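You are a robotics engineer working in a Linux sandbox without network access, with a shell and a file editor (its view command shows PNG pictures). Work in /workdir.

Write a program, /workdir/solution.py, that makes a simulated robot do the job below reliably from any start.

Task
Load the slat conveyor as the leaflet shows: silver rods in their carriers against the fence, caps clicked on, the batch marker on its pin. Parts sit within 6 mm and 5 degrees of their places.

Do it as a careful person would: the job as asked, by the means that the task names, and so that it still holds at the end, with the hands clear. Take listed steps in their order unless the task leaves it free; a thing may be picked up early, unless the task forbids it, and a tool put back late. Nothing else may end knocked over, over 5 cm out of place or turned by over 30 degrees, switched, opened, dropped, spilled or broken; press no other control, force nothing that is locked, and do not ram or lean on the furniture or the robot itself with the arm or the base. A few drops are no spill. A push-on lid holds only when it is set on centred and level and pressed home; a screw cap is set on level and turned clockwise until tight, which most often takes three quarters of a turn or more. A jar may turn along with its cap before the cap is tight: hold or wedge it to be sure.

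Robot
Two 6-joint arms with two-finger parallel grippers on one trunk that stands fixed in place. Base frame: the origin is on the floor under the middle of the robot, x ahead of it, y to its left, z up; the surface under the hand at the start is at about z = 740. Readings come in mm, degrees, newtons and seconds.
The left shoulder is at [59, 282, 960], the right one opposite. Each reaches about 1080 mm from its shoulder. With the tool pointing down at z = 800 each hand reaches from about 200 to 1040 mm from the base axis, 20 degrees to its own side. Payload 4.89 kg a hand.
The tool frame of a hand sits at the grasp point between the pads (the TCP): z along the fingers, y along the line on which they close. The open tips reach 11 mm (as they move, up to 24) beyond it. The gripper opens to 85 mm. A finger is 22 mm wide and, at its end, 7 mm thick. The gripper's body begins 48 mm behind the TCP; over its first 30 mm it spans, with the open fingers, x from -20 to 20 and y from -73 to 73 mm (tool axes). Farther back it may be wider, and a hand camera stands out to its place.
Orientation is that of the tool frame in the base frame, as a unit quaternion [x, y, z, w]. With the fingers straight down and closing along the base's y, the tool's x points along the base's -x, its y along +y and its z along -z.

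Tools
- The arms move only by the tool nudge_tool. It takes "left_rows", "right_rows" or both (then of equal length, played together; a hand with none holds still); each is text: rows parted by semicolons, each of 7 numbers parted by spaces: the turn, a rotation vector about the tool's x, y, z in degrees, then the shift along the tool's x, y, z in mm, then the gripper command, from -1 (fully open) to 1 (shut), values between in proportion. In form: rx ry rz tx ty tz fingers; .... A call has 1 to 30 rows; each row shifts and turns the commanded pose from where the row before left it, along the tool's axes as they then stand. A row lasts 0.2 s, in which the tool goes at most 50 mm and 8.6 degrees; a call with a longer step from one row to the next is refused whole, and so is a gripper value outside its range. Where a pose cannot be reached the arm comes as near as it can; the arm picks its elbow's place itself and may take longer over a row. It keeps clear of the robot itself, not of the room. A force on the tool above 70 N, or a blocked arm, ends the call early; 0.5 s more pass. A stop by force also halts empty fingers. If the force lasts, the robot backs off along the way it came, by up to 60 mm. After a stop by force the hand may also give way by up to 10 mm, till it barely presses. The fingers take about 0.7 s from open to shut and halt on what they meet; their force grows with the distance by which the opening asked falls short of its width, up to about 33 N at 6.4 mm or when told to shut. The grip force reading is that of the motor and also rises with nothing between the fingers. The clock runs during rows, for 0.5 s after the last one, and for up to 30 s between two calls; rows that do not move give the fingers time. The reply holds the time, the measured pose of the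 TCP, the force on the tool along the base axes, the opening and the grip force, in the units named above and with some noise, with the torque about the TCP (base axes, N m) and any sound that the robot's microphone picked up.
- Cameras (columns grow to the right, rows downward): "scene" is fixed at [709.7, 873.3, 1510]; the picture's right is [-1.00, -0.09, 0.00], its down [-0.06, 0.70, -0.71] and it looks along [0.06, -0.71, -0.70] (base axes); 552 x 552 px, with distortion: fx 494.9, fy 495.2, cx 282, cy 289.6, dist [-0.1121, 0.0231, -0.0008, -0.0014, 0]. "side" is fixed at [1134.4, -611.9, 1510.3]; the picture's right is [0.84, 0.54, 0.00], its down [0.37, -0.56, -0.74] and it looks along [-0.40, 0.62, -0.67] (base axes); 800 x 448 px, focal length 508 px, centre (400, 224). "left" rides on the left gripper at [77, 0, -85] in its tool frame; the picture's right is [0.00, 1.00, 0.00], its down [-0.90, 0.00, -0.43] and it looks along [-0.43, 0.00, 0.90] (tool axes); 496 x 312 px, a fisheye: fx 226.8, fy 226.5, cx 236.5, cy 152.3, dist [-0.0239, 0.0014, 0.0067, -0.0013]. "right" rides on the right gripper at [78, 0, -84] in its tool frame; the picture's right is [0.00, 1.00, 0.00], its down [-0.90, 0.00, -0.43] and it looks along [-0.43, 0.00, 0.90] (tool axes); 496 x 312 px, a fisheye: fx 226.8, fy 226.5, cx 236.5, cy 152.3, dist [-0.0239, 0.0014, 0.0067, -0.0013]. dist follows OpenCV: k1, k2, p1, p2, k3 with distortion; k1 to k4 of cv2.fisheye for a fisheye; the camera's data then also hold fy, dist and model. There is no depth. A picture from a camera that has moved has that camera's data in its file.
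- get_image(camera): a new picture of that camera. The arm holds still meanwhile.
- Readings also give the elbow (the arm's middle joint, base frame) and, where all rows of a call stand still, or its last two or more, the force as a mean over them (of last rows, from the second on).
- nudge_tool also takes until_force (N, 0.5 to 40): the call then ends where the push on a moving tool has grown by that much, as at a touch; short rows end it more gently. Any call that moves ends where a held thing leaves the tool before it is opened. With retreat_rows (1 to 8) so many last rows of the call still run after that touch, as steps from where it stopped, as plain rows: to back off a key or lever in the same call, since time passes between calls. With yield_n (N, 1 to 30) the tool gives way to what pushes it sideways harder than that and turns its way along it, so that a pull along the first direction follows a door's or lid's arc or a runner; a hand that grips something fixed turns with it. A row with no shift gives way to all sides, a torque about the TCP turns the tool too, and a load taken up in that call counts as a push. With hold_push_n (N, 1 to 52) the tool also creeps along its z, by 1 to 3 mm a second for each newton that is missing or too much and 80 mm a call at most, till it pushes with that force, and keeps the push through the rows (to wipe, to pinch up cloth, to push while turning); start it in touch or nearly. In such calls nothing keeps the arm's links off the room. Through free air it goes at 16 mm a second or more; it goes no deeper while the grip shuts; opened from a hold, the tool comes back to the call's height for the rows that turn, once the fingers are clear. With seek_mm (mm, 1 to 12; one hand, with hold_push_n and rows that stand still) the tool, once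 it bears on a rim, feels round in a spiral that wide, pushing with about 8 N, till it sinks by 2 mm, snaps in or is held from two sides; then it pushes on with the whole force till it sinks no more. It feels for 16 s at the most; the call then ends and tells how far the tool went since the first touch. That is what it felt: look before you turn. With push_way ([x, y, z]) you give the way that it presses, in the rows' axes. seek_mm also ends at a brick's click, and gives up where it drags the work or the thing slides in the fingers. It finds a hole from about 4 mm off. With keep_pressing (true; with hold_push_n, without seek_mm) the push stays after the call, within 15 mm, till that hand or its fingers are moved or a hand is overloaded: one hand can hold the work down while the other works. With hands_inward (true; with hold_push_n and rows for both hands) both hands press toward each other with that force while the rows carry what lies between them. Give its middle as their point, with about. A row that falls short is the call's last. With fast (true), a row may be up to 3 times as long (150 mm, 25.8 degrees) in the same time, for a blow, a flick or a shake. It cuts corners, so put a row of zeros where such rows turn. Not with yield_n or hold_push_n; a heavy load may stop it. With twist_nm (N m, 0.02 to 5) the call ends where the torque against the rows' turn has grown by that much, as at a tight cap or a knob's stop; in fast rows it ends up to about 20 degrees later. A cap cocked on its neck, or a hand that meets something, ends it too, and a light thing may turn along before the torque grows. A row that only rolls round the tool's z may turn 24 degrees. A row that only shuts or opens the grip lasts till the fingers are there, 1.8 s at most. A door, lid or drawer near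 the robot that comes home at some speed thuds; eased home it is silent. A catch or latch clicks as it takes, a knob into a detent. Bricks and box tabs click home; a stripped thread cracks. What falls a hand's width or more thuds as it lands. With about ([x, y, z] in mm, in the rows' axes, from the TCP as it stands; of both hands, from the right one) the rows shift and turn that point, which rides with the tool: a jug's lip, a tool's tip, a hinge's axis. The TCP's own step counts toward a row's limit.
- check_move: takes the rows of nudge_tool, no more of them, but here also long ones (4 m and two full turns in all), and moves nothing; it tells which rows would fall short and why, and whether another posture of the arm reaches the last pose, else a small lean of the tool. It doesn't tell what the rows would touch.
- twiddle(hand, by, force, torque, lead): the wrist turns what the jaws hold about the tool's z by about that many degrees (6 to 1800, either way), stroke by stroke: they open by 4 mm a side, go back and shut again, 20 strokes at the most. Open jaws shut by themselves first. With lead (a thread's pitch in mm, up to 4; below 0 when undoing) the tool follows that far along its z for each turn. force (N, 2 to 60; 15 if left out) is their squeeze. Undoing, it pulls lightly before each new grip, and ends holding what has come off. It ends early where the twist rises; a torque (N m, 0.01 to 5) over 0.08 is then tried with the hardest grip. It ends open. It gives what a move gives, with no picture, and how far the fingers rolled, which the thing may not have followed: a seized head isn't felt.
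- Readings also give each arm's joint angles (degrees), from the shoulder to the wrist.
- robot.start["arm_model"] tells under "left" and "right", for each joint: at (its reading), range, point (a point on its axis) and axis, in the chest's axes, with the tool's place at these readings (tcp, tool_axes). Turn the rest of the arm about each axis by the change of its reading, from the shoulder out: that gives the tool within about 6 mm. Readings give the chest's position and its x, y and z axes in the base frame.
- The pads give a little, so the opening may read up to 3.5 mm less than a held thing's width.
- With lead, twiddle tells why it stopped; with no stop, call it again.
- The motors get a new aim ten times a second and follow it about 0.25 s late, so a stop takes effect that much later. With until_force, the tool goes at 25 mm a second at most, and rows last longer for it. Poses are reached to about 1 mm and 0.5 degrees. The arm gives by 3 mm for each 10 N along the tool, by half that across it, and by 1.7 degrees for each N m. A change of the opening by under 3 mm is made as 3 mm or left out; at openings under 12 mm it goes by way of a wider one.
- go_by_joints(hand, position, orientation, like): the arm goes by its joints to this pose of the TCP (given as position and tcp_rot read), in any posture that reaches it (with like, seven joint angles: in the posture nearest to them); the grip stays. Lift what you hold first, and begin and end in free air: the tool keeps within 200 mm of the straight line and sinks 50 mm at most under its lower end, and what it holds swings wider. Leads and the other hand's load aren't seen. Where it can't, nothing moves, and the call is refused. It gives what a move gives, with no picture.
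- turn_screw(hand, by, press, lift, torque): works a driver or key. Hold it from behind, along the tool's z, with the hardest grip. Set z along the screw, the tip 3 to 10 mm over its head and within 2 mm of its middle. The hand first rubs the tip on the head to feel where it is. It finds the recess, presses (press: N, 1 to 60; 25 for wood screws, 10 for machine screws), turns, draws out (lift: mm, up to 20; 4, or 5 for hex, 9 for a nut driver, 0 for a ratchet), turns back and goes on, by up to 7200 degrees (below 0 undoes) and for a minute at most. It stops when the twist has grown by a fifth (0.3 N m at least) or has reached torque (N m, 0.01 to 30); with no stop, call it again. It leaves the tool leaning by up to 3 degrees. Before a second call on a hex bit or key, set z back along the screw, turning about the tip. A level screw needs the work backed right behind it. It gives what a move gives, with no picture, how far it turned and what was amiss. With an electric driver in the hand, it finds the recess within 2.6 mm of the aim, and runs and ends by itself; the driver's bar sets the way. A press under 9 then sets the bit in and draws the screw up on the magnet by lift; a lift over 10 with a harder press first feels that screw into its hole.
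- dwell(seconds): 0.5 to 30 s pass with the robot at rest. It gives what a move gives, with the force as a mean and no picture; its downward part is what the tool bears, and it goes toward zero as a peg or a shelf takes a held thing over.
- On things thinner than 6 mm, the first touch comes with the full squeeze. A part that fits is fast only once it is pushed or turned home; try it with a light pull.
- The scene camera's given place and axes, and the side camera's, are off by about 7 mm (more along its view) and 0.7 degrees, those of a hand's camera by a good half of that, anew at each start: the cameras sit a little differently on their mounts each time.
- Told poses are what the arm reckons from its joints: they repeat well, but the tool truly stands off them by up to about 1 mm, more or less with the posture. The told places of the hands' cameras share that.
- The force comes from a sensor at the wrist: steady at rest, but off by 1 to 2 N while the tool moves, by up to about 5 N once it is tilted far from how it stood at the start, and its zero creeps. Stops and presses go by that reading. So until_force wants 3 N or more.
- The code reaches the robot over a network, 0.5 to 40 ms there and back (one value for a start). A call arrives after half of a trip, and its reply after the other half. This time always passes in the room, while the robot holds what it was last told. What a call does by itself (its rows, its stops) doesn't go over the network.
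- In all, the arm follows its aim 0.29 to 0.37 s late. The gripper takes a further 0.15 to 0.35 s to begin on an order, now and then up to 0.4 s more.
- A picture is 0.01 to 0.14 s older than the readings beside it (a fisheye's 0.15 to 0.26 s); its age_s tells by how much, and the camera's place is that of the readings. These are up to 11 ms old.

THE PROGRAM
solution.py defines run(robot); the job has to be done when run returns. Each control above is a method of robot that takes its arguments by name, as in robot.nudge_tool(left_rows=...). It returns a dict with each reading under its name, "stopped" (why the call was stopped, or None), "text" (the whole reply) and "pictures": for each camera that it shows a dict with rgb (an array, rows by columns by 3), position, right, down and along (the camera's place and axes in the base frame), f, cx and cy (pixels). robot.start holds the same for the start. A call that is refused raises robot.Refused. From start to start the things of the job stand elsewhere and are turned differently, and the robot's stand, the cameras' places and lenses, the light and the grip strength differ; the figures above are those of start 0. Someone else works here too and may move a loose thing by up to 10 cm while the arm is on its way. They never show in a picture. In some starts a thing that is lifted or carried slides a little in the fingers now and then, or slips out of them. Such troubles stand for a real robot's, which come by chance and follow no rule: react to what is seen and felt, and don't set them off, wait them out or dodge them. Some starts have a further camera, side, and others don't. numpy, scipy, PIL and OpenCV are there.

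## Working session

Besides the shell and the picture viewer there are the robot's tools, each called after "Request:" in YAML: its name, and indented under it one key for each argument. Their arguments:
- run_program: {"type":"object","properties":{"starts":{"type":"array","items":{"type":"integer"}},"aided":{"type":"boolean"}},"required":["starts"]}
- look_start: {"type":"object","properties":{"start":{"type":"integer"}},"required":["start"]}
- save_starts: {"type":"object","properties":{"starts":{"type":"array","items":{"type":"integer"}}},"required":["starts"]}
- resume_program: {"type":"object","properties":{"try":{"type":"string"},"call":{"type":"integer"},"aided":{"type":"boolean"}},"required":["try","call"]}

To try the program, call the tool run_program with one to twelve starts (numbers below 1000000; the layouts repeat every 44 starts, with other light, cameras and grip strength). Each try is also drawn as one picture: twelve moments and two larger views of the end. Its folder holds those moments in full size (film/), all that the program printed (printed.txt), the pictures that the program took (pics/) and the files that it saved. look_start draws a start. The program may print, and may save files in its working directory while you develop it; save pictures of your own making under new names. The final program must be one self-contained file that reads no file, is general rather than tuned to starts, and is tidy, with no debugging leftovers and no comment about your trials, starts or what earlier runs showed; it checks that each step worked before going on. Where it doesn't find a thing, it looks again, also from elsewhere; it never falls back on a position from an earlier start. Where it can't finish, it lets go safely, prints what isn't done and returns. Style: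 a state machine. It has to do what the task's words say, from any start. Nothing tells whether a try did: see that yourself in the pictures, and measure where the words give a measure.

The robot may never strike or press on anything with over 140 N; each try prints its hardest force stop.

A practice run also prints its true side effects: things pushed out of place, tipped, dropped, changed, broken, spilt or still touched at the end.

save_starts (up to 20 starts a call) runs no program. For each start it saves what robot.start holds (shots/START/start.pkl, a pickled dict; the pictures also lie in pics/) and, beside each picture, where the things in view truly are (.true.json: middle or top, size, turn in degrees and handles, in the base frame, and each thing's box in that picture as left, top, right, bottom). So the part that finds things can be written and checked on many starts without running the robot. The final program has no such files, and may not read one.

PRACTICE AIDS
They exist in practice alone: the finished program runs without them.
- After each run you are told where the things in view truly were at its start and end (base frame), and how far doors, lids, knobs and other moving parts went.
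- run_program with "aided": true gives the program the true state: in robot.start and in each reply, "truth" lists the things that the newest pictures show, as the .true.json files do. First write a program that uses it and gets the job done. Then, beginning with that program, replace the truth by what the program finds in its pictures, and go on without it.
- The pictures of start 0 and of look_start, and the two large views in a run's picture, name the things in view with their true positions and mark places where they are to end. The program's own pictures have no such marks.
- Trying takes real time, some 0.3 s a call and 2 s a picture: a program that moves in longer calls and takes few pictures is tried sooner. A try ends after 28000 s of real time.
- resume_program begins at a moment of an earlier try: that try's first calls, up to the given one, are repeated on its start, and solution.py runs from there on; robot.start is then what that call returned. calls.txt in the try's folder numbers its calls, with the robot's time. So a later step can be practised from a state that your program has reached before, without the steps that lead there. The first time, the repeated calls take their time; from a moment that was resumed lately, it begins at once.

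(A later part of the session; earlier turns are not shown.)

```bash
cd /workdir; cat w/src/s7_job.py
```

```text
# ---------------------------------------------------------------- the job

# Poses from which the left hand surveys its half of the table; the right hand's are their mirror images.
VIEWS = np.array([(-170, 400, 260, 0, 0), (-100, 440, 200, -90, 0), (-100, 290, 190, -90, 0),
                  (-150, 110, 230, 0, 0), (-40, 100, 195, 60, 0), (-160, 90, 160, 0, 55)], float)
FURTHER_VIEWS = np.array([(-10, 480, 230, -90, 0), (-30, 330, 250, 0, 20), (-220, 520, 200, -90, 0),
                          (-200, 170, 190, -90, 0), (-220, 60, 170, 0, 20), (-20, 60, 250, 0, 0)], float)
# Where the left hand waits, in the base frame, and where the leaflet counts as standing until it is found.
PARK = np.array([500.0, 500.0, 1060.0])
UNSEEN = np.array([600.0, 0.0, 0.0])
# Offsets that are tried in turn when a cap or the marker meets the rim of its neck or pin.
SEARCH = np.array([(0, 0), (1.6, 0), (-1.6, 0), (0, 1.6), (0, -1.6), (1.9, 1.9), (-1.9, -1.9), (1.9, -1.9), (-1.9, 1.9),
                   (3.3, 0), (-3.3, 0)])
MOST_TROUBLES, MOST_TRIES = 30, 8
# A fit that breaks down on a useless picture is dealt with like any other trouble.
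TROUBLES = (Trouble, ValueError, IndexError)


class State(Enum):
    LOCATE = auto()
    SURVEY = auto()
    CHOOSE = auto()
    INSPECT = auto()
    GRASP = auto()
    CARRY = auto()
    SEAT_ROD = auto()
    SET_MARKER = auto()
    FIT_CAP = auto()
    SET_DOWN = auto()
    RELEASE = auto()
    PUSH_HOME = auto()
    DRAW_OUT = auto()
    RECOVER = auto()
    FINISH = auto()
    DONE = auto()


def fit_home(home, cameras, world, expected):
    """The part that is at or near this home, or None. An expected part stays unless the pictures deny it."""
    views, fits = seeing(cameras, home, 3), []
    for back in (0.0, 12.0):
        start = replace(home, centre=home.centre - back * home.axis)
        fits.append(fit_part(start, views, world, [5.0 * home.axis, *home.radial(np.array([0, np.pi / 2]))], []))
        if fits[0].quality > 0.8:
            break
    fit, shown = max(fits, key=lambda fit: fit.quality), showing(home, cameras, world)
    DEV('home', home.name, fit.part.centre - home.centre, fit.quality, fit.count, shown)  #DEV
    aside = np.linalg.norm(np.cross(fit.part.centre - home.centre, home.axis))
    if fit.quality < (0.7 if expected else 0.5) or fit.count < 16 or aside > 5:
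        return expected if shown is None or shown > 0.7 else None
    if home.kind == "rod":
        return oriented(replace(fit.part, evidence=expected.evidence + 0.4 if expected else 0.2), views, world)
    return fit.part


def shortfall(part, home):
    """How far a part still has to go along its axis to be home."""
    return (home.centre - part.centre) @ home.axis


def covered(cap, to_come):
    """Whether a loose cap would be hard to see or to take once these homes are filled."""
    return cap.centre[0] > -135 and any(home.distance(np.r_[cap.centre[:2], home.centre[2]]) < 40 for home in to_come)


class Job:
    """The state machine. Each state is a method that returns the next state or raises Trouble."""

    def __init__(self, robot):
        self.robot = robot
        self.frame = Frame([0.0, 0.0, TABLE_HEIGHT, 0.0])
        self.arms = [Arm(robot, name, self.frame) for name in ("left", "right")]
        self.homes = homes()
        self.rod_for = dict(zip(self.homes[-len(SLOT_SIZES):], self.homes))
        self.filled, self.loose, self.clicked = {}, [], set()
        self.tries = dict.fromkeys(self.homes, 0)
        self.leaflet = UNSEEN
        self.arm = self.home = self.grasp = self.drop = self.drag = self.held = None
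        self.troubles, self.retries, self.calibrated, self.fresh = 0, 0, False, False

    def run(self):
        handlers = {State.LOCATE: self.locate, State.SURVEY: self.survey, State.CHOOSE: self.choose,
                    State.INSPECT: self.inspect, State.GRASP: self.take, State.CARRY: self.carry,
                    State.SEAT_ROD: self.seat_rod, State.SET_MARKER: self.set_marker, State.FIT_CAP: self.fit_cap,
                    State.SET_DOWN: self.set_down, State.RELEASE: self.release, State.PUSH_HOME: self.push_home,
                    State.DRAW_OUT: self.draw_out, State.RECOVER: self.recover, State.FINISH: self.finish}
        state = State.LOCATE
        while state is not State.DONE:
            try:
                DEV('state', state.name)  #DEV
                state = handlers[state]()
            except TROUBLES as trouble:
                print(f"{state.name.lower().replace('_', ' ')}: {trouble}")
                self.troubles += 1
                state = State.RECOVER if self.troubles < MOST_TROUBLES else State.FINISH

    # ---- moving and looking

    @property
    def world(self):
        return World(self.leaflet, self.loose + list(self.filled.values()))

    def use(self, arm):
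        """Makes this the working arm, after moving the other one out of its way."""
        if self.arm is not arm:
            self.park(self.arms[arm is self.arms[0]])
            self.arm = arm

    def park(self, arm):
        self.travel(arm, np.r_[self.frame.from_base(PARK * (1, arm.side, 1), np.eye(3))[0], 0.0, 0.0])

    def skin(self, arm):
        skin = hand_skin(round(max(arm.width, arm.opening)))
        return np.vstack([skin, self.held.skin()]) if self.held and arm is self.arm else skin

    def travel(self, arm, pose):
        if np.abs(arm.pose - pose).max() > 1.0:
            way = route(arm, pose, self.skin(arm), self.world)
            if way is None:
                raise Trouble("there is no clear way for the arm")
            self.expect(arm.follow(way, rest=2))

    def go_to_view(self, view):
        """Takes the hand to a view, or as near to it as the arm reaches. Returns whether it could."""
        for pose in (shifted(view, -X * back) for back in range(0, 200, 10)):
            if self.arm.reaches(pose) and route(self.arm, pose, self.skin(self.arm), self.world) is not None:
                self.travel(self.arm, pose)
                return True
        return False

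    @staticmethod
    def expect(stopped):
        if stopped:
            raise Trouble(f"a move ended early ({stopped})")

    def feel(self, pose, force, step=2.5):
        """Moves toward the pose until something pushes back. Returns the way that was left."""
        stopped = self.arm.move(pose, step, until_force=force)
        if stopped and "as much as was asked" not in stopped:
            self.expect(stopped)
        return pose[:3] - self.arm.pose[:3]

    def look(self, arm):
        camera = arm.picture().nudged(arm.mount).within(self.frame)
        hide_hand(camera, *arm.measured(), arm.width, 3.0)
        return camera

    def tour(self, views):
        """Pictures from those of the views that can be reached, with the arm, its pose and its opening."""
        shots = []
        for arm in self.arms[::-1] if self.arm is self.arms[1] else self.arms:
            self.use(arm)
            arm.grip(FULL_OPENING)
            for view in views * (1, arm.side, 1, arm.side, 1):
                if self.go_to_view(view):
                    shots.append((arm, arm.picture(), self.frame.to_base(*arm.measured()), arm.width))
        return shots

    def calibrated_tour(self, views):
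        """Takes a tour, and fits the conveyor's frame and the cameras' mounts to the first one."""
        shots = self.tour(views)
        if not self.calibrated:
            for _, camera, hand, width in shots:
                hide_hand(camera, *hand, width, 6.0)
            rough = find_conveyor([camera for _, camera, *_ in shots]) or self.frame
            frame, mounts, _, quality = calibrate(rough, [(int(arm.side < 0), camera) for arm, camera, *_ in shots])
            DEV('calibrated', frame.place, quality)  #DEV
            matched = quality > (0.45 if self.troubles else 0.6)
            self.rebase(frame if matched else rough)
            if not matched:
                raise Trouble("the pictures do not match the conveyor")
            for arm, mount in zip(self.arms, mounts):
                arm.mount = mount
        cameras = []
        for arm, camera, hand, width in shots:
            camera = camera.nudged(arm.mount).within(self.frame)
            hide_hand(camera, *self.frame.from_base(*hand), width, 3.0)
            cameras.append(register(camera, list(self.filled.values())))
        if not self.calibrated:
            self.leaflet = find_leaflet(cameras + [Camera(self.robot.start["pictures"]["scene"]).within(self.frame)])
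            self.calibrated = True
        return cameras

    def rebase(self, frame):
        self.frame = frame
        for arm in self.arms:
            arm.rebase(frame)

    def take_stock(self, cameras):
        """Works out from the pictures which homes are filled and where the other parts are."""
        expected, self.filled, self.loose = self.filled, {}, []
        for home in self.homes[::-1]:
            if self.tries[home] and home not in self.filled:
                others = World(self.leaflet, [part for place, part in expected.items() if place is not home])
                self.note_home(home, fit_home(home, cameras, others, expected.get(home)))
        missing = [home for home in self.homes if home not in self.filled]
        for part in self.loose:
            missing.remove(next(home for home in missing if home.like(part)))
        self.loose += find_loose(missing, cameras, self.world)

    def note_home(self, home, part):
        """Records what is seen at a home. A cap can only be there on its rod; a rod the wrong way round is loose."""
        self.filled.pop(home, None)
        if part is None or shortfall(part, home) > 4.0:
            self.clicked.discard(home)
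        if part and (part.axis @ home.axis < 0 or (home.kind == "marker" and shortfall(part, home) > 5.0)):
            self.loose.append(part)
        elif part:
            self.filled[home] = part
            if home.kind == "cap":
                self.filled[self.rod_for[home]] = self.rod_for[home]

    def measure_hold(self):
        """Finds how the part sits in the fingers now, together with any error of the arm's own reckoning."""
        position, axes = self.arm.measured()
        part = self.held.carried(position, axes)
        camera = register(self.look(self.arm), self.world.parts + [part])
        turns, fit = [(3.0 if part.kind == "cap" else 0.4) * axes[:, 1]], Fit(part)
        for sunk in np.arange(0.0, part.half * 0.7, 6.0):
            if fit.quality < 0.8:
                start = replace(part, centre=part.centre - sunk * Z)
                other = fit_part(start, [camera], self.world, np.diag([1.5, 1.0, 3.0]), turns)
                fit = other if other.quality > fit.quality + 0.15 and other.count >= 12 else fit
        DEV('hold', part, fit)  #DEV
        if fit.quality > 0.5:
            self.held = fit.part.relative(position, axes)

    # ---- the states

    def locate(self):
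        """Finds the conveyor roughly, if need be with the hands looking out from elsewhere."""
        frame = find_conveyor([Camera(picture) for picture in self.robot.start["pictures"].values()])
        for yaw, pitch in ((0.0, 15.0), (-40.0, 25.0), (20.0, 35.0)):
            if frame is None:
                for arm in self.arms:
                    lookout = self.frame.from_base(np.array([560.0, 300.0 * arm.side, 1090.0]), np.eye(3))[0]
                    self.expect(arm.move(np.r_[lookout, yaw * arm.side, pitch], rest=2))
                scene = Camera(self.robot.get_image(camera="scene")["pictures"]["scene"])
                frame = find_conveyor([scene] + [arm.picture() for arm in self.arms])
        if frame is None:
            print("The conveyor is not to be seen.")
            return State.FINISH
        self.rebase(frame)
        return State.SURVEY

    def survey(self):
        """Looks the whole table over, and from further places if a part is missing."""
        cameras = self.calibrated_tour(VIEWS)
        self.take_stock(cameras)
        if len(self.world.parts) < len(self.homes):
            self.take_stock(cameras + self.calibrated_tour(FURTHER_VIEWS))
        DEV('stock', self.frame.place, self.leaflet, self.loose, list(self.filled.values()))  #DEV
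        self.fresh = True
        return State.CHOOSE

    def choose(self):
        """Plans the next transfer in the leaflet's order. Caps that the rods would cover are first moved aside."""
        to_come = [home for home in self.homes if home not in self.filled and home.kind != "cap"]
        for cap in [part for part in self.loose if part.kind == "cap" and covered(part, to_come)]:
            self.home = next(home for home in self.homes[::-1] if home.like(cap))
            _, self.grasp, self.drop = best_detour(self.arms, [cap], self.home, self.world, to_come)
            if self.grasp and self.tries[self.home] < MOST_TRIES // 2:
                return State.INSPECT
        for home in self.homes:
            state = self.plan_for(home) if self.tries[home] < MOST_TRIES else None
            if state:
                self.home = home
                return state
        return State.FINISH if self.fresh else State.SURVEY

    def plan_for(self, home):
        """Plans what this home needs next. Returns the state that begins it, or None."""
        if home in self.filled:
            return State.PUSH_HOME if self.needs_push(home) else None
        parts = [part for part in self.loose if part.like(home)]
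        if not parts or (home.kind == "cap" and self.rod_for[home] not in self.filled):
            return None
        cost, self.grasp, self.drop = best_transfer(self.arms, parts, home, True, self.world)
        if cost > AWKWARD:
            _, grasp, drop = best_detour(self.arms, parts, home, self.world, [])
            if grasp:
                self.grasp, self.drop = grasp, drop
        if self.grasp:
            return State.INSPECT
        self.drag = next(filter(None, (best_drag(self.arms, part, home, self.world) for part in parts)), None)
        return State.DRAW_OUT if self.drag else None

    def needs_push(self, home):
        if home.kind == "cap":
            return home not in self.clicked
        return home.kind == "rod" and shortfall(self.filled[home], home) > 4.5

    def inspect(self):
        """Hovers over the part and makes sure of where and how it lies now."""
        grasp, planned = self.grasp, self.grasp.part
        DEV('plan', self.homes.index(self.home), grasp.arm.name, planned, grasp.pose, grasp.opening, self.drop)  #DEV
        self.tries[self.home] += 1
        self.fresh, self.retries = False, 0
        self.use(grasp.arm)
        self.arm.grip(FULL_OPENING)
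        self.travel(self.arm, grasp.view)
        self.sight(grasp)
        return State.GRASP if grasp.part.axis @ planned.axis > 0 else State.CHOOSE

    def sight(self, grasp):
        """Corrects a grasp by a new picture of its part."""
        part = grasp.part
        camera, others = self.look(self.arm), self.world.without(part)
        fit = fit_resting(part, [camera], others)
        DEV('inspect', part, fit)  #DEV
        if fit.count < 16:
            return
        if fit.quality < 0.35 or np.linalg.norm(fit.part.centre - part.centre) > 8:
            raise Trouble(f"the {part.name} is no longer where it was")
        if fit.quality > 0.55:
            grasp.yaw += 0.0 if part.upright else wrap(heading(fit.part.axis) - heading(part.axis))
            self.loose[self.loose.index(part)] = grasp.part = oriented(fit.part, [camera], others)

    def take(self):
        """Comes down on the part, looks once more, grips it and lifts it."""
        arm, grasp, axis = self.arm, self.grasp, self.grasp.part.axis
        arm.grip(grasp.opening)
        self.expect(arm.follow(through([arm.pose, grasp.hover, shifted(grasp.pose, 0.4 * grasp.away)], 20.0), rest=2))
        self.sight(grasp)
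        if grasp.part.axis @ axis < 0:
            self.expect(arm.shift(0.6 * grasp.away))
            return State.CHOOSE
        arm.trim(shifted(grasp.pose, 0.4 * grasp.away), 0.7)
        if np.linalg.norm(self.feel(grasp.pose, 7.0, 5.0)) > 4.0:
            raise Trouble(f"the fingers met something on the way to the {grasp.part.name}")
        width = arm.grip(0.0)
        DEV('width', grasp.part.name, width, arm.measured()[0] - grasp.pose[:3])  #DEV
        if not -4.5 < width - 2 * grasp.part.radius < 2.0:
            raise Trouble(f"the fingers closed to {width:.0f} mm on the {grasp.part.name}")
        self.held = grasp.part.relative(*arm.measured())
        self.held.centre[1] = 0.0
        self.loose.remove(grasp.part)
        free = shifted(grasp.pose, 4 * Z + grasp.slide)
        self.expect(arm.follow(through([arm.pose, shifted(grasp.pose, 4 * Z), free, shifted(free, grasp.away)], 15.0)))
        return State.CARRY

    def carry(self):
        """Brings the part before its place and checks how it is held."""
        self.travel(self.arm, shifted(self.drop.pose(self.held), self.drop.lead_in[0]))
        self.check_grip()
        if self.held.kind != "rod":
            self.measure_hold()
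        else:  #DEV
            self.look(self.arm); DEV('hold', self.held.carried(*self.arm.measured()))  #DEV
        if drop_cost(self.arm, self.held, self.drop, self.world) == np.inf:
            raise Trouble(f"the {self.held.name} has shifted too far in the fingers")
        if not self.drop.final:
            return State.SET_DOWN
        return {"rod": State.SEAT_ROD, "marker": State.SET_MARKER, "cap": State.FIT_CAP}[self.held.kind]

    @property
    def gripping(self):
        return self.arm.width > 2 * min(self.held.radius, self.held.half) - 6

    def check_grip(self):
        if not self.gripping:
            raise Trouble(f"the {self.held.name} has slipped out of the fingers")

    def line_up(self, shift):
        """Goes to the last pose plus a shift, as exactly as the arm can. Returns the last pose."""
        pose = self.drop.pose(self.held)
        self.expect(self.arm.move(shifted(pose, shift), 12.0, rest=2))
        self.arm.trim(shifted(pose, shift))
        return pose

    def seat_rod(self):
        """Lays the rod into its carrier and slides it up to the fence."""
        gap = FENCE_GAP + 10.0 * self.retries
        pose = self.line_up(Z * 42 - X * gap)
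        high = -self.feel(shifted(pose, -Z * 7 - X * gap), 6.0, 5.0)[2] - 7
        DEV('rod height', high)  #DEV
        if 2.5 < high < 18.0:
            high = -self.feel(shifted(pose, -Z * 7 - X * gap), 14.0)[2] - 7 + self.arm.force[2] / 3
            DEV('rod height 2', high)  #DEV
        if high > 9.0:
            raise Trouble("the rod does not go down into its carrier")
        self.expect(self.arm.shift(Z * (1.2 + max(0.0, self.arm.force[2]) / 3.2)))
        left = self.feel(shifted(self.arm.pose, X * (gap + 22)), 5.0, 4.0)
        DEV('rod fence', left[0] - 22, self.arm.force)  #DEV
        if left[0] < 0.5:
            raise Trouble("the rod does not meet the fence")
        self.expect(self.arm.shift(-X * 0.8))
        return State.RELEASE

    def thread(self, depth, force):
        """Pushes the held part over its pin or neck, trying places all round while it meets the rim."""
        way, clear = self.drop.goal.axis, depth + 5.0
        for offset in SEARCH @ np.array([np.cross(way, Y), Y]):
            pose = self.line_up(offset - way * clear)
            left = self.feel(shifted(pose, offset + way * 6), force, 1.8) @ way - 6
            DEV('threaded', self.held.name, offset, left, self.arm.force)  #DEV
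            if left < depth - 8.0:
                return True
            clear = np.clip(left + 4.0, clear, depth + 20.0)
            self.expect(self.arm.shift(-way * max(clear - left, 3.0)))
            self.check_grip()
        return False

    def set_marker(self):
        """Lowers the marker onto its pin."""
        if not self.thread(PIN_LENGTH, 5.0):
            raise Trouble("the marker does not go onto its pin")
        return State.RELEASE

    def fit_cap(self):
        """Slides the cap over the rod's neck and pushes until it clicks."""
        arm = self.arm
        arm.sounds.clear()
        if not self.thread(CAP_ENGAGED, 10.0):
            self.held = weighed(self.held, -1.3)
            raise Trouble("the cap does not go over the rod's neck")
        if not arm.sounds:
            self.feel(shifted(arm.pose, X * 13), 24.0, 1.5)
        DEV('cap pushed', arm.pose - self.drop.pose(self.held), arm.force, arm.sounds)  #DEV
        if arm.sounds:
            self.clicked.add(self.home)
        self.expect(arm.shift(X * (2.5 + min(0.0, arm.force[0]) / 3.2)))
        return State.RELEASE

    def set_down(self):
        """Puts the part on the table, to be taken again."""
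        pose = self.line_up(Z * 14)
        self.feel(shifted(pose, -Z * 1.5), 4.0)
        return State.RELEASE

    def release(self):
        """Lets go, backs off and checks that the part has stayed in its place."""
        arm, drop = self.arm, self.drop
        self.check_grip()
        arm.grip(2 * self.held.radius + RELEASE_PLAY)
        part, self.held = replace(drop.goal, evidence=self.held.evidence), None
        if drop.final:
            self.filled[self.home] = part
        else:
            self.loose.append(part)
        self.expect(arm.shift(drop.lead_out, 15.0, rest=2))
        if drop.final:
            arm.grip(FULL_OPENING)
            if part.kind == "rod":
                self.go_to_view(np.array([-70.0, part.centre[1], 205.0, 0.0, -8.0]))
            self.note_home(self.home, fit_home(self.home, [self.look(arm)], self.world.without(part), part))
            if self.home not in self.filled:
                raise Trouble(f"the {part.name} is not seen in its place")
        return State.CHOOSE

    def push_home(self):
        """Pushes a rod that is short of the fence, or a cap that has not clicked, with the finger tips."""
        home, part, pitch = self.home, self.filled[self.home], 60.0
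        self.tries[home] += 1
        self.fresh = False
        self.use(self.arms[int(self.frame.to_base(home.centre, np.eye(3))[0][1] < 0)])
        opening = 2 * home.radius - 14.0
        self.arm.grip(opening)
        edge = tool_axes([0, 0, 0, 0, pitch]) @ (-11.0, 0.0, finger_tip(opening))
        pose = np.r_[home.centre - home.half * X - edge, 0.0, pitch]
        start = shifted(pose, -X * (max(shortfall(part, home), 0.0) + 22))
        self.travel(self.arm, start)
        self.arm.trim(start)
        self.arm.sounds.clear()
        force = 36.0 if home.kind == "cap" else 6.0
        short = self.feel(shifted(pose, X * (force / 2.5 + 4)), force, 2.0)[0] - 4 - force / 2.5
        short -= self.arm.force[0] / 3
        DEV('pushed', home.name, short, self.arm.force, self.arm.sounds)  #DEV
        self.expect(self.arm.move(shifted(pose, -X * 35), 15.0))
        if short > 4.0 and not self.arm.sounds:
            raise Trouble(f"the {home.name} does not go home")
        self.filled[home] = home
        self.clicked.add(home)
        return State.CHOOSE

    def draw_out(self):
        """Nips a part that lies too close to other things to be taken, and draws it to a free place."""
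        drag, arm = self.drag, self.drag.arm
        DEV('drag', arm.name, drag.opening, drag.hover, drag.pose, drag.way[-1])  #DEV
        self.tries[self.home] += 1
        self.fresh = False
        self.use(arm)
        arm.grip(drag.opening)
        self.travel(arm, drag.hover)
        arm.trim(drag.hover, 0.7)
        self.feel(drag.pose, 7.0, 5.0)
        if arm.grip(0.0) < 10.0:
            raise Trouble(f"the fingers missed the {self.home.name}")
        self.expect(arm.follow(drag.way))
        arm.grip(drag.opening)
        self.expect(arm.shift(60 * Z, 15.0))
        return State.SURVEY

    def recover(self):
        """Frees the hand. What it still holds is tried again, and after that set down to be taken anew."""
        arm = self.arm
        if arm is None:
            return State.LOCATE
        arm.grip(arm.opening)
        if self.held and not self.gripping:
            self.held = None
        if not self.held and arm.opening < FULL_OPENING:
            arm.grip(min(FULL_OPENING, max(arm.width + 10.0, arm.opening)))
        if self.world.clearance(arm.pose, self.skin(arm)) < 20.0 or arm.pose[2] < 90.0:
            self.expect(arm.shift(way_out(arm, self.skin(arm), self.world), 10.0))
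        if not self.held:
            return State.SURVEY
        self.retries += 1
        if self.retries > 2 or drop_cost(arm, self.held, self.drop, self.world) == np.inf:
            self.drop = self.rest_for_held() or self.drop
        return State.CARRY

    def rest_for_held(self):
        """A place on the table at which the held part can be let go, or None."""
        for place in resting_places(self.held, self.arm.pose[:3], self.world):
            cost, drop = best_drop(self.arm, self.held, place, False, self.world)
            if cost < np.inf:
                return drop
        return None

    def finish(self):
        """Lets go of anything held, clears the hands away and reports what is not done."""
        for step in (self.let_go, *(functools.partial(self.park, arm) for arm in self.arms)):
            try:
                step()
            except TROUBLES as trouble:
                print(f"finish: {trouble}")
        for home in self.homes:
            if home not in self.filled or self.needs_push(home):
                place = "its pin" if home.kind == "marker" else f"carrier {list(SLOT_Y).index(home.centre[1]) + 1}"
                print(f"Not done: the {home.name} is not home at {place}.")
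        return State.DONE

    def let_go(self):
        """Lowers a held part until it rests on something, over a free place if there is one, and opens."""
        if self.held:
            drop = self.rest_for_held()
            way = drop and route(self.arm, shifted(drop.pose(self.held), 45 * Z), self.skin(self.arm), self.world)
            if way is not None:
                self.arm.follow(way)
            self.arm.shift(-Z * self.arm.pose[2], 5.0, until_force=4.0)
            self.arm.grip(2 * self.held.radius + RELEASE_PLAY)
            self.held = None
            self.arm.shift(80 * Z)


def run(robot):
    Job(robot).run()
```

```bash
cd /workdir; cat w/src/s6_planning.py; cat w/src/s3_solids.py
```

```text
# ---------------------------------------------------------------- planning

# Choices for a grasp, the best first: where along the axis, how much wider than the part, at which pitch.
STATIONS = {"rod": (22.0, 32.0, -40.0, -55.0), "cap": (0.0,), "marker": (0.0,)}
PLAYS = (24.0, 16.0, 11.0, 7.0)
PITCHES = {"rod": (15.0, 0.0, 28.0, -15.0), "cap": (-22.0, -32.0, -44.0, 40.0, 25.0, 0.0, -54.0),
           "marker": (20.0, 0.0, 35.0, -20.0, -44.0, 44.0)}
NIP_PITCHES = (0.0, 20.0, 44.0, -44.0, -54.0)
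TIP_DEPTH = {"rod": 5.0, "cap": 5.0, "marker": 13.0}
SLIDES = (0 * X, 15 * Y, -15 * Y, -25 * X, 30 * Y, -30 * Y, -50 * X, -80 * X)
FENCE_GAP, RELEASE_PLAY = 9.0, 12.0
# A transfer that costs more than this is made by way of a resting place, if there is one.
AWKWARD = 9.0


@dataclass
class Grasp:
    """A way to take a part: the part in the tool's axes, the tool's yaw, the way back and a slide before it."""
    arm: Arm
    part: Part
    held: Part
    yaw: float
    opening: float
    away: np.ndarray
    slide: np.ndarray = None

    @property
    def pose(self):
        return holding_pose(self.held, self.part, self.yaw)

    @property
    def hover(self):
        return shifted(self.pose, self.away)

    @property
    def view(self):
        """A pose near the hover from which all of the part is in the picture."""
        back = np.clip(2.2 * self.pose[4] + 20, 0, 70) if self.part.kind == "rod" else 0.0
        pose = shifted(self.hover, -back * level(self.yaw))
        return pose if self.arm.reaches(pose) else self.hover


@dataclass
class Drop:
    """A place for a held part, the tool's yaw there, and whether it is the part's home."""
    goal: Part
    yaw: float
    final: bool

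    @property
    def lead_in(self):
        """Shifts from the last pose: where the way in begins, and where it bends."""
        if self.final and self.goal.kind == "rod":
            return np.array([Z * 55 - X * FENCE_GAP, -X * FENCE_GAP])
        if self.final and self.goal.kind == "cap":
            return np.array([-X * 34, 0 * X])
        return np.array([Z * 45, 0 * Z])

    @property
    def lead_out(self):
        return -X * 45 if self.final and self.goal.kind == "cap" else Z * 75

    def pose(self, held):
        return holding_pose(held, self.goal, self.yaw)


@dataclass
class Drag:
    """A way to draw a part out: the opening, the poses before and at the part, and those on the way with it."""
    arm: Arm
    opening: float
    hover: np.ndarray
    pose: np.ndarray
    way: np.ndarray


def holding_pose(held, goal, yaw):
    """The tool pose that puts a held part at the goal."""
    rise = np.arctan2(goal.axis[2], goal.axis @ level(yaw)) + np.arctan2(held.axis[0], held.axis[2])
    pose = np.r_[goal.centre, yaw, wrap(np.degrees(rise) + 90.0)]
    return shifted(pose, -tool_axes(pose) @ held.centre)


def yaws_for(part):
    if part.upright and part.axis[:2] @ part.axis[:2] < 0.01:
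        return np.arange(-210.0, 211.0, 30.0)
    return np.array([yaw for yaw in heading(part.axis) + np.arange(-360.0, 361.0, 180.0) if abs(yaw) < 225])


def pose_cost(arm, poses):
    """How awkward the poses are for the arm; infinite if it cannot take them."""
    spare, roll, housings = arm.reach.solve(arm.frame, poses)
    across = -arm.side * arm.frame.to_base(poses[:, :3], np.eye(3))[0][:, 1]
    if spare.min() < 10 or roll.min() < 4 or housings[..., 2].min() < 75 or across.max() > 270:
        return np.inf
    return max(0.0, 35 - spare.min()) / 15 + max(0.0, across.max() + 30) / 150


def gap_cost(gap):
    return np.inf if gap < 1.5 else max(0.0, 7.0 - gap) ** 2 / 8


def drop_cost(arm, held, drop, world):
    """The cost of putting a held part down and letting go of it."""
    pose = drop.pose(held)
    if not -50 < pose[4] < 72:
        return np.inf
    poses = np.array([shifted(pose, shift) for shift in (*drop.lead_in, *np.outer((0, 0.3, 1), drop.lead_out))])
    cost = pose_cost(arm, poses) + abs(drop.yaw) / 150
    if cost < np.inf:
        cost += gap_cost(world.clearance(poses, hand_skin(2 * held.radius + RELEASE_PLAY))) / 2
    return cost


def best_drop(arm, held, goal, final, world):
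    drops = [Drop(goal, yaw, final) for yaw in yaws_for(goal) if not goal.upright or abs(yaw) <= 90]
    costs = [drop_cost(arm, held, drop, world) for drop in drops]
    return min(costs), drops[int(np.argmin(costs))]


def holds(part):
    """Ways to hold a part, as (cost, the part in the tool's axes, yaw)."""
    floor = part.centre[2] - part.drop if part.centre[2] < BELT_TOP + 13 else 0.0
    for (i, station), (j, pitch), yaw in itertools.product(enumerate(STATIONS[part.kind]),
                                                           enumerate(PITCHES[part.kind]), yaws_for(part)):
        axes, spot = tool_axes([0, 0, 0, yaw, pitch]), part.centre + station * part.axis
        room = (spot[2] - floor - 2.3 - 11.0 * abs(axes[2, 0])) / -axes[2, 2]
        position = spot + axes[:, 2] * (min(TIP_DEPTH[part.kind], room) - finger_tip(2 * part.radius))
        yield 0.7 * i + 0.5 * j + abs(yaw) / 150, part.relative(position, axes), yaw


def best_slide(grasp, world):
    """The cost of the best level slide that frees a part from under other things, and that slide."""
    skin, best = np.vstack([hand_skin(2 * grasp.part.radius), grasp.held.skin()]), (np.inf, None)
    for slide in SLIDES:
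        cost = np.linalg.norm(slide) / 25
        if cost < best[0]:
            free = shifted(grasp.pose, 4 * Z + slide)
            poses = np.array([shifted(free, share * grasp.away) for share in (0, 0.2, 0.4, 0.7, 1)])
            cost += pose_cost(grasp.arm, poses) + gap_cost(world.without(grasp.part).clearance(poses, skin) + 2.5)
            best = min(best, (cost, slide), key=lambda pair: pair[0])
    return best


def best_approach(arm, part, held, yaw, world):
    """The cost of the best opening and direction for a hold, and that grasp."""
    pose, best = holding_pose(held, part, yaw), (np.inf, None)
    for extra, away in ((0.0, 85 * Z), (0.3, -85 * tool_axes(pose)[:, 2])):
        poses = np.array([shifted(pose, share * away) for share in (0.0, 0.2, 0.45, 1.0)])
        extra += pose_cost(arm, poses)
        for k, play in enumerate(PLAYS):
            if extra + 0.4 * k < best[0]:
                opening = 2 * part.radius + play
                cost = extra + 0.4 * k + gap_cost(world.clearance(poses, hand_skin(opening)))
                best = min(best, (cost, Grasp(arm, part, held, yaw, opening, away)), key=lambda pair: pair[0])
    if best[0] == np.inf:
        return np.inf, None
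    cost, best[1].slide = best_slide(best[1], world)
    return best[0] + cost, best[1]


def best_transfer(arms, parts, goal, final, world):
    """The best way to take one of the parts to the goal: (cost, grasp, drop). Parts go in turn from the pin's end."""
    first = max(part.centre[1] for part in parts)
    options = [(cost + (first - part.centre[1]) / 200, arm, part, held, yaw)
               for part in parts for cost, held, yaw in holds(part) for arm in arms]
    best, drops = (np.inf, None, None), {}
    for cost, arm, part, held, yaw in sorted(options, key=lambda option: option[0]):
        if cost + pose_cost(arm, holding_pose(held, part, yaw)[None]) < best[0]:
            key = (arm.name, id(part), *np.rint(np.r_[held.centre, 50 * held.axis]))
            if key not in drops:
                drops[key] = best_drop(arm, held, goal, final, world.without(part))
            cost += drops[key][0]
            if cost < best[0]:
                approach_cost, grasp = best_approach(arm, part, held, yaw, world)
                best = min(best, (cost + approach_cost, grasp, drops[key][1]), key=lambda transfer: transfer[0])
    return best


def free_places(part, near, world):
    """A few free places on the table for a part in its present attitude, as (cost, part)."""
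    spots = grid(np.arange(-265, -30, 25), np.arange(-525, 526, 25), [part.drop])
    on_table = spots[:, 0] - abs(part.axis[0]) * part.half > -280
    spots = spots[on_table & ((spots[:, 0] < -170) | (abs(spots[:, 1]) > 290))]
    cores = (spots[:, None] + np.linspace(-1, 1, 9)[:, None] * part.half * part.axis).reshape(-1, 3)
    gaps = world.plus(*homes()).distance(cores).reshape(len(spots), -1).min(1) - part.radius
    costs, places = np.linalg.norm(spots - near, axis=1) / 100 + np.maximum(50 - gaps, 0) / 8, []
    costs += np.maximum(-215 - spots[:, 0], 0) / 25 * (1 + abs(part.axis[1]))
    costs += np.maximum(abs(spots[:, 1]) - 450, 0) / 100
    for at in np.argsort(costs):
        if gaps[at] > 22 and len(places) < 6 and all(np.linalg.norm(spots[at] - p.centre) > 45 for _, p in places):
            places.append((costs[at], replace(part, centre=spots[at])))
    return places


def resting_places(part, near, world):
    """Free places on the table for a part, in each attitude that may help, the nearest first."""
    axes = [level(angle) for angle in (0, 60, -60, 180, 90, -90)]
    axes = axes if part.kind == "rod" else [-Z, *axes[:4], Z]
    places = [(cost + rank, place) for rank, axis in enumerate(axes)
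              for cost, place in free_places(replace(part, axis=axis), near, world)]
    return [place for _, place in sorted(places, key=lambda pair: pair[0])]


def best_detour(arms, parts, home, world, later):
    """A transfer to a resting place from which the part can be taken home, even once the later things are there."""
    fallback = (np.inf, None, None)
    for part in parts:
        others = world.without(part)
        for place in resting_places(part, part.centre, others):
            onward = best_transfer(arms, [place], home, True, others.plus(place, *later))[0] < AWKWARD
            if onward or (fallback[1] is None and not place.upright and part.axis[2] > 0.9):
                transfer = best_transfer(arms, [part], place, False, world)
                if onward and transfer[1]:
                    return transfer
                fallback = transfer if transfer[1] else fallback
    return fallback


def nips(part):
    """Poses in which the fingers stand to either side of a part, however it lies, as (cost, pose, its width)."""
    shares = (0.0,) if part.kind == "cap" else (0.0, -0.7, 0.7)
    for (j, pitch), yaw, share, depth in itertools.product(enumerate(NIP_PITCHES), np.arange(-210.0, 211.0, 15.0),
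                                                           shares, (5.0, 0.0)):
        axes = tool_axes([0, 0, 0, yaw, pitch])
        skew = np.arcsin(min(1.0, abs(part.axis @ axes[:, 1])))
        whole = part.kind == "cap" or (part.kind == "marker" and skew > 1.1 and share == 0)
        width = 2 * (part.radius * np.cos(skew) + (part.half if whole else 14.0) * np.sin(skew))
        if whole or skew < 0.5:
            tip = part.centre + share * part.half * part.axis + depth * axes[:, 2]
            tip[2] = max(tip[2], 2.8 + 11.0 * abs(axes[2, 0]) + 7.0 * (depth == 0))
            pose = np.r_[tip - finger_tip(width) * axes[:, 2], yaw, pitch]
            yield 0.5 * j + abs(yaw) / 150 + abs(share) + 2 * np.sin(2 * skew) - depth / 3, pose, width


def best_drag(arms, part, home, world):
    """The best way to draw a part that cannot be taken where it is to a free place, or None."""
    others, best = world.without(part), (np.inf, None)
    places = [place for _, place in free_places(part, part.centre, others)]
    places.sort(key=lambda place: min(best_transfer(arms, [place], home, True, others.plus(place))[0], 20.0))
    slides = [(place.centre - part.centre) * (1, 1, 0) for place in places]
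    for (cost, pose, width), arm, play in itertools.product(sorted(nips(part), key=lambda nip: nip[0]), arms, (16, 8)):
        for away in (70 * Z, -70 * tool_axes(pose)[:, 2], -70 * X + 8 * Z):
            poses = np.array([shifted(pose, share * away) for share in (0.0, 0.2, 0.45, 1.0)])
            total = cost + 8 / play + pose_cost(arm, poses)
            if total < best[0]:
                total += gap_cost(world.clearance(poses, hand_skin(round(width + play))))
            for slide in slides:
                if total < best[0]:
                    way = through([pose, shifted(pose, 0.1 * away), shifted(pose, slide)], 15.0)
                    if pose_cost(arm, way) < np.inf and others.clearance(way, hand_skin(round(width))) > 1.0:
                        best = (total, Drag(arm, width + play, poses[-1], pose, way))
    return best[1]


def way_out(arm, skin, world):
    """The straight shift that takes the hand out of a tight place with the most room."""
    back = -tool_axes(arm.pose)[:, 2]
    ways = [way * length for way in unit([Z, back, -X, Z - X]) for length in (90.0, 50.0)]
    ways = [way for way in ways if arm.reaches(shifted(arm.pose, way))] or [20.0 * Z]
    return max(ways, key=lambda way: sum(min(world.clearance(shifted(arm.pose, length * unit(way)), skin), 15.0)
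                                         for length in (4, 10, 20, 35, np.linalg.norm(way))))


def route(arm, target, skin, world):
    """The lowest way to the target that the arm can take clear of everything, or None."""
    ends = np.array([arm.pose, target])
    needed = min(20.0, max(world.clearance(ends[:1], skin), 0.0), world.clearance(ends[1:], skin)) - 1.0
    for height, pull in sorted(itertools.product((0, 130, 165, 200, 240, 290), (0, 50, 110, 180)), key=sum):
        middle = np.array([ends[0], ends.mean(0), ends[1]]) - np.outer([0.5, 1.0, 0.5], [pull, 0, 0, 0, 0])
        middle[:, 2] = np.maximum(middle[:, 2], height)
        corners = np.vstack([ends[:1], middle, ends[1:]])
        legs = [(a, b) for a, b in zip(corners, corners[1:]) if np.abs(a - b).max() > 1e-6] or [ends]
        poses = np.vstack([between(a, b, 30.0) for a, b in legs])
        spare, roll, housings = arm.reach.solve(arm.frame, poses)
        if spare.min() > 6 and roll.min() > 2 and housings[..., 2].min() > 70:
            if world.distance(housings.reshape(-1, 3)).min() > 65 and world.clearance(poses, skin) >= needed:
                return poses
    return None


# ---------------------------------------------------------------- solids

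@dataclass(eq=False)
class Part:
    """A rod, a cap or the marker. Its axis points the way it is pushed home, as far as the evidence goes."""
    kind: str
    size: int
    centre: np.ndarray
    axis: np.ndarray
    evidence: float = 0.0

    @property
    def name(self):
        return {"rod": f"{self.size} mm rod", "cap": f"{CAP_COLOURS.get(self.size)} cap", "marker": "marker"}[self.kind]

    @property
    def colour(self):
        return {"rod": "silver", "cap": CAP_COLOURS.get(self.size), "marker": "green"}[self.kind]

    @property
    def radius(self):
        return self.size / 2 + (self.kind == "cap")

    @property
    def half(self):
        return {"rod": ROD_LENGTH, "cap": CAP_LENGTH, "marker": MARKER_LENGTH}[self.kind] / 2

    @property
    def profile(self):
        """The outline as (station along the axis, radius), from the back to the front."""
        h, r = self.half, self.radius
        middle = {"rod": [(-h, r - NECK_STEP), (NECK_LENGTH - h, r - NECK_STEP), (NECK_LENGTH - h, r)],
                  "cap": [(-h, r)], "marker": [(-h, 6.0), (22.0 - h, r)]}[self.kind]
        return np.array([(-h, 0.0), *middle, (h, r), (h, 0.0)])

    @property
    def upright(self):
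        return abs(self.axis[2]) > 0.9

    @property
    def drop(self):
        """How far the lowest point lies under the centre."""
        return self.half * abs(self.axis[2]) + self.radius * np.linalg.norm(self.axis[:2])

    def like(self, other):
        return (self.kind, self.size) == (other.kind, other.size)

    def radial(self, angles):
        first = unit(np.cross(self.axis, X if self.upright else Z))
        return np.cos(angles)[..., None] * first + np.sin(angles)[..., None] * np.cross(self.axis, first)

    def skin(self):
        """Points spread over the surface."""
        stations = np.linspace(-self.half, self.half, int(self.half / 5) + 2)
        ring = self.radius * self.radial(np.arange(10) * np.pi / 5)
        return (self.centre + stations[:, None, None] * self.axis + ring).reshape(-1, 3)

    def distance(self, points):
        offset = points - self.centre
        along = offset @ self.axis
        aside = np.sqrt(np.maximum((offset ** 2).sum(-1) - along ** 2, 0.0))
        return extrusion(aside - self.radius, np.abs(along) - self.half)

    def carried(self, position, axes):
        """The part, given in a tool's axes, as it stands when the tool stands so."""
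        return replace(self, centre=position + axes @ self.centre, axis=axes @ self.axis)

    def relative(self, position, axes):
        return replace(self, centre=(self.centre - position) @ axes, axis=self.axis @ axes)


def homes():
    """Where every part belongs."""
    rods = [Part("rod", size, np.array([FENCE[0, 0] - ROD_LENGTH / 2, y, NOTCH_BOTTOM + size / 2]), X)
            for size, y in zip(SLOT_SIZES, SLOT_Y)]
    caps = [Part("cap", rod.size, rod.centre - X * (rod.half + CAP_LENGTH / 2 - CAP_ENGAGED), X) for rod in rods]
    return rods + [Part("marker", MARKER_SIZE, PIN + Z * MARKER_LENGTH / 2, -Z)] + caps


def extrusion(*gaps):
    """Signed distance to the common part of slabs or sections that cross at right angles."""
    return np.sqrt(sum(np.maximum(gap, 0.0) ** 2 for gap in gaps)) + np.minimum(np.maximum.reduce(gaps), 0.0)


def block(points, low, high):
    return extrusion(*(np.maximum(low[i] - points[..., i], points[..., i] - high[i]) for i in range(3)))


def crosses(start, ends):
    """Whether segments meet a convex solid, given how far their start and ends lie outside each of its faces."""
    share = start / np.where(start == ends, 1e-9, start - ends)
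    enter, leave = np.where(start > ends, share, 0.0).max(-1), np.where(start <= ends, share, 1.0).min(-1)
    return (enter <= leave) & (np.minimum(start, ends) <= 0).all(-1)


def over_conveyor(eye, points):
    """Whether the lines of sight to the points pass through the conveyor's bounding box."""
    low, high = np.array([-70.0, -272.0, -5.0]), np.array([66.0, 272.0, 125.0])
    return crosses(*(np.concatenate([low - spot, spot - high], -1) for spot in (eye, points)))


BELT, CHASSIS, CARRIER, WHEEL, RAIL, OTHER, NOTHING = range(7)


def conveyor_distances(points):
    """Signed distances to the belt, chassis, carriers, wheels, fence and the small fittings."""
    x, y, z = np.moveaxis(points, -1, 0)
    past_wheel = np.abs(y) - WHEEL_Y
    belt = extrusion(np.abs(x) - 51.0, np.hypot(np.maximum(past_wheel, 0.0), z - WHEEL_Z) - (BELT_TOP - WHEEL_Z))
    chassis = block(points, (-60.0, -WHEEL_Y + 20, 12.0), (60.0, WHEEL_Y - 20, 66.0))
    slot = np.clip(np.rint((SLOT_Y[0] - y) / (2 * SLAT_PITCH)), 0, len(SLOT_Y) - 1).astype(int)
    aside, notch = y - SLOT_Y[slot], np.array(SLOT_SIZES)[slot] / 2 + 1.0
    plates = np.minimum(*(np.maximum(low - x, x - high) for low, high in CARRIER_PLATES))
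    above = z - NOTCH_BOTTOM - notch
    section = np.maximum(extrusion(np.abs(aside) - CARRIER_HALF_WIDTH, np.maximum(above - 4.0, 70.0 - z)),
                         notch - np.hypot(aside, np.minimum(above, 0.0)))
    round_wheel = np.hypot(past_wheel, z - WHEEL_Z)
    wheels = extrusion(np.maximum(WHEEL_FACES[0] - np.abs(x), np.abs(x) - WHEEL_FACES[1]), round_wheel - WHEEL_RADIUS)
    fittings = np.minimum.reduce([
        extrusion(np.abs(x) - 69.0, round_wheel - 7.0),
        extrusion(np.abs(x) - 83.0, np.abs(np.abs(y) - 165.0) - 15.0, z - 7.0),
        extrusion(np.hypot(x - PIN[0], y - PIN[1]) - 5.0, np.abs(z - BELT_TOP) - PIN_LENGTH),
        block(points, (62.0, -272.0, 0.0), (118.0, -118.0, 75.0))])
    return np.stack([belt, chassis, extrusion(plates, section), wheels, block(points, *FENCE), fittings])


def material_seen(eye, targets, parts):
    """What the lines of sight through the targets meet first, and how far before the target."""
    ray = unit(targets - eye)
    span = np.linalg.norm(targets - eye, axis=1)
    depth = np.maximum(span - 220.0, 0.0)
    material = np.full(len(targets), NOTHING)
    going = np.arange(len(targets))
    for _ in range(70):
        points = eye + depth[going, None] * ray[going]
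        gaps = conveyor_distances(points)
        gaps[OTHER] = np.minimum.reduce([gaps[OTHER]] + [part.distance(points) for part in parts])
        gap = gaps.min(0)
        material[going[gap < 0.15]] = gaps.argmin(0)[gap < 0.15]
        depth[going] += np.maximum(gap, 0.5) * (gap >= 0.15)
        going = going[(gap >= 0.15) & (depth[going] < span[going] + 90.0)]
    return material, span - depth


def hand_blocks(opening):
    """The hand as boxes (low, high) in the tool's axes, the fingers first."""
    w, tip = opening / 2, finger_tip(opening)
    finger = [((-11, w, tip - 37.5), (11, w + 7.5, tip)),
              ((-11, w + 2, tip - 40), (11, w + 13, tip - 15)),
              ((-14, w + 2, tip - 58), (14, w + 26, tip - 38)),
              ((-19, 0.6 * w, -55), (19, w + 32, tip - 50)),
              ((-20, 20, -85), (20, max(66, w + 31), -55))]
    mirrored = [((low[0], -high[1], low[2]), (high[0], -low[1], high[2])) for low, high in finger]
    body = [((-22, -42, -85), (22, 42, -48)), ((-38, -38, -200), (38, 38, -85)), ((-54, -14, -122), (-30, 14, -82)),
            ((38, -14, -125), (66, 14, -100)), ((60, -22, -117), (98, 22, -80))]
    return np.array(finger + mirrored + body, float)


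def finger_tip(opening):
    """How far the finger tips reach beyond the TCP."""
    return 57.15 * np.cos(np.arcsin(opening / 114.3 - 0.1)) - 32.4


@functools.lru_cache
def hand_skin(opening):
    """Points spread over the hand, closest together at the finger tips."""
    points = []
    for low, high in hand_blocks(opening):
        step = 7.5 if high[2] > -10 else 16.0
        cloud = grid(*(np.linspace(a, b, int(np.ceil((b - a) / step)) + 1) for a, b in zip(low, high)))
        points.append(cloud[((cloud == low) | (cloud == high)).any(1)])
    return np.vstack(points)


@dataclass
class World:
    """Everything that the hand must keep clear of. The leaflet is the middle of its foot and its heading."""
    leaflet: np.ndarray
    parts: list = field(default_factory=list)

    def without(self, part):
        return World(self.leaflet, [other for other in self.parts if other is not part])

    def plus(self, *parts):
        return World(self.leaflet, [*self.parts, *parts])

    def leaflet_gaps(self, points):
        """How far points lie before the leaflet's face, above it and to either side of it."""
        offset, lean = points - np.r_[self.leaflet[:2], 0.0], np.radians(LEAFLET_LEAN)
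        across = offset @ level(self.leaflet[2] + 90)
        return np.array([offset @ (Z * np.sin(lean) - level(self.leaflet[2]) * np.cos(lean)),
                         points[..., 2] - LEAFLET_LENGTH * np.cos(lean),
                         across - LEAFLET_WIDTH / 2, -across - LEAFLET_WIDTH / 2])

    def behind_leaflet(self, eye, points):
        return crosses(self.leaflet_gaps(eye) - 25.0, self.leaflet_gaps(points).T - 25.0)

    def distance(self, points):
        """Distance to the nearest thing other than the table; the leaflet counts with a margin."""
        low, high = points.min(0) - 130.0, points.max(0) + 130.0
        near = [part for part in self.parts if (part.centre > low).all() and (part.centre < high).all()]
        return np.minimum.reduce([extrusion(*self.leaflet_gaps(points)) - 20.0, *conveyor_distances(points),
                                  *(part.distance(points) for part in near)])

    def clearance(self, poses, skin):
        """The least gap between the scene and a skin that rides with the tool through the poses."""
        poses = np.atleast_2d(poses)
        points = (poses[:, None, :3] + skin @ np.swapaxes(tool_axes(poses), 1, 2)).reshape(-1, 3)
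        if points[:, 2].min() < 1.0:
            return points[:, 2].min() - 1.0
        points = points[(points[:, 2] < 200.0) | (points[:, 0] > 100.0)]
        return min(60.0, self.distance(points).min()) if len(points) else 60.0
```

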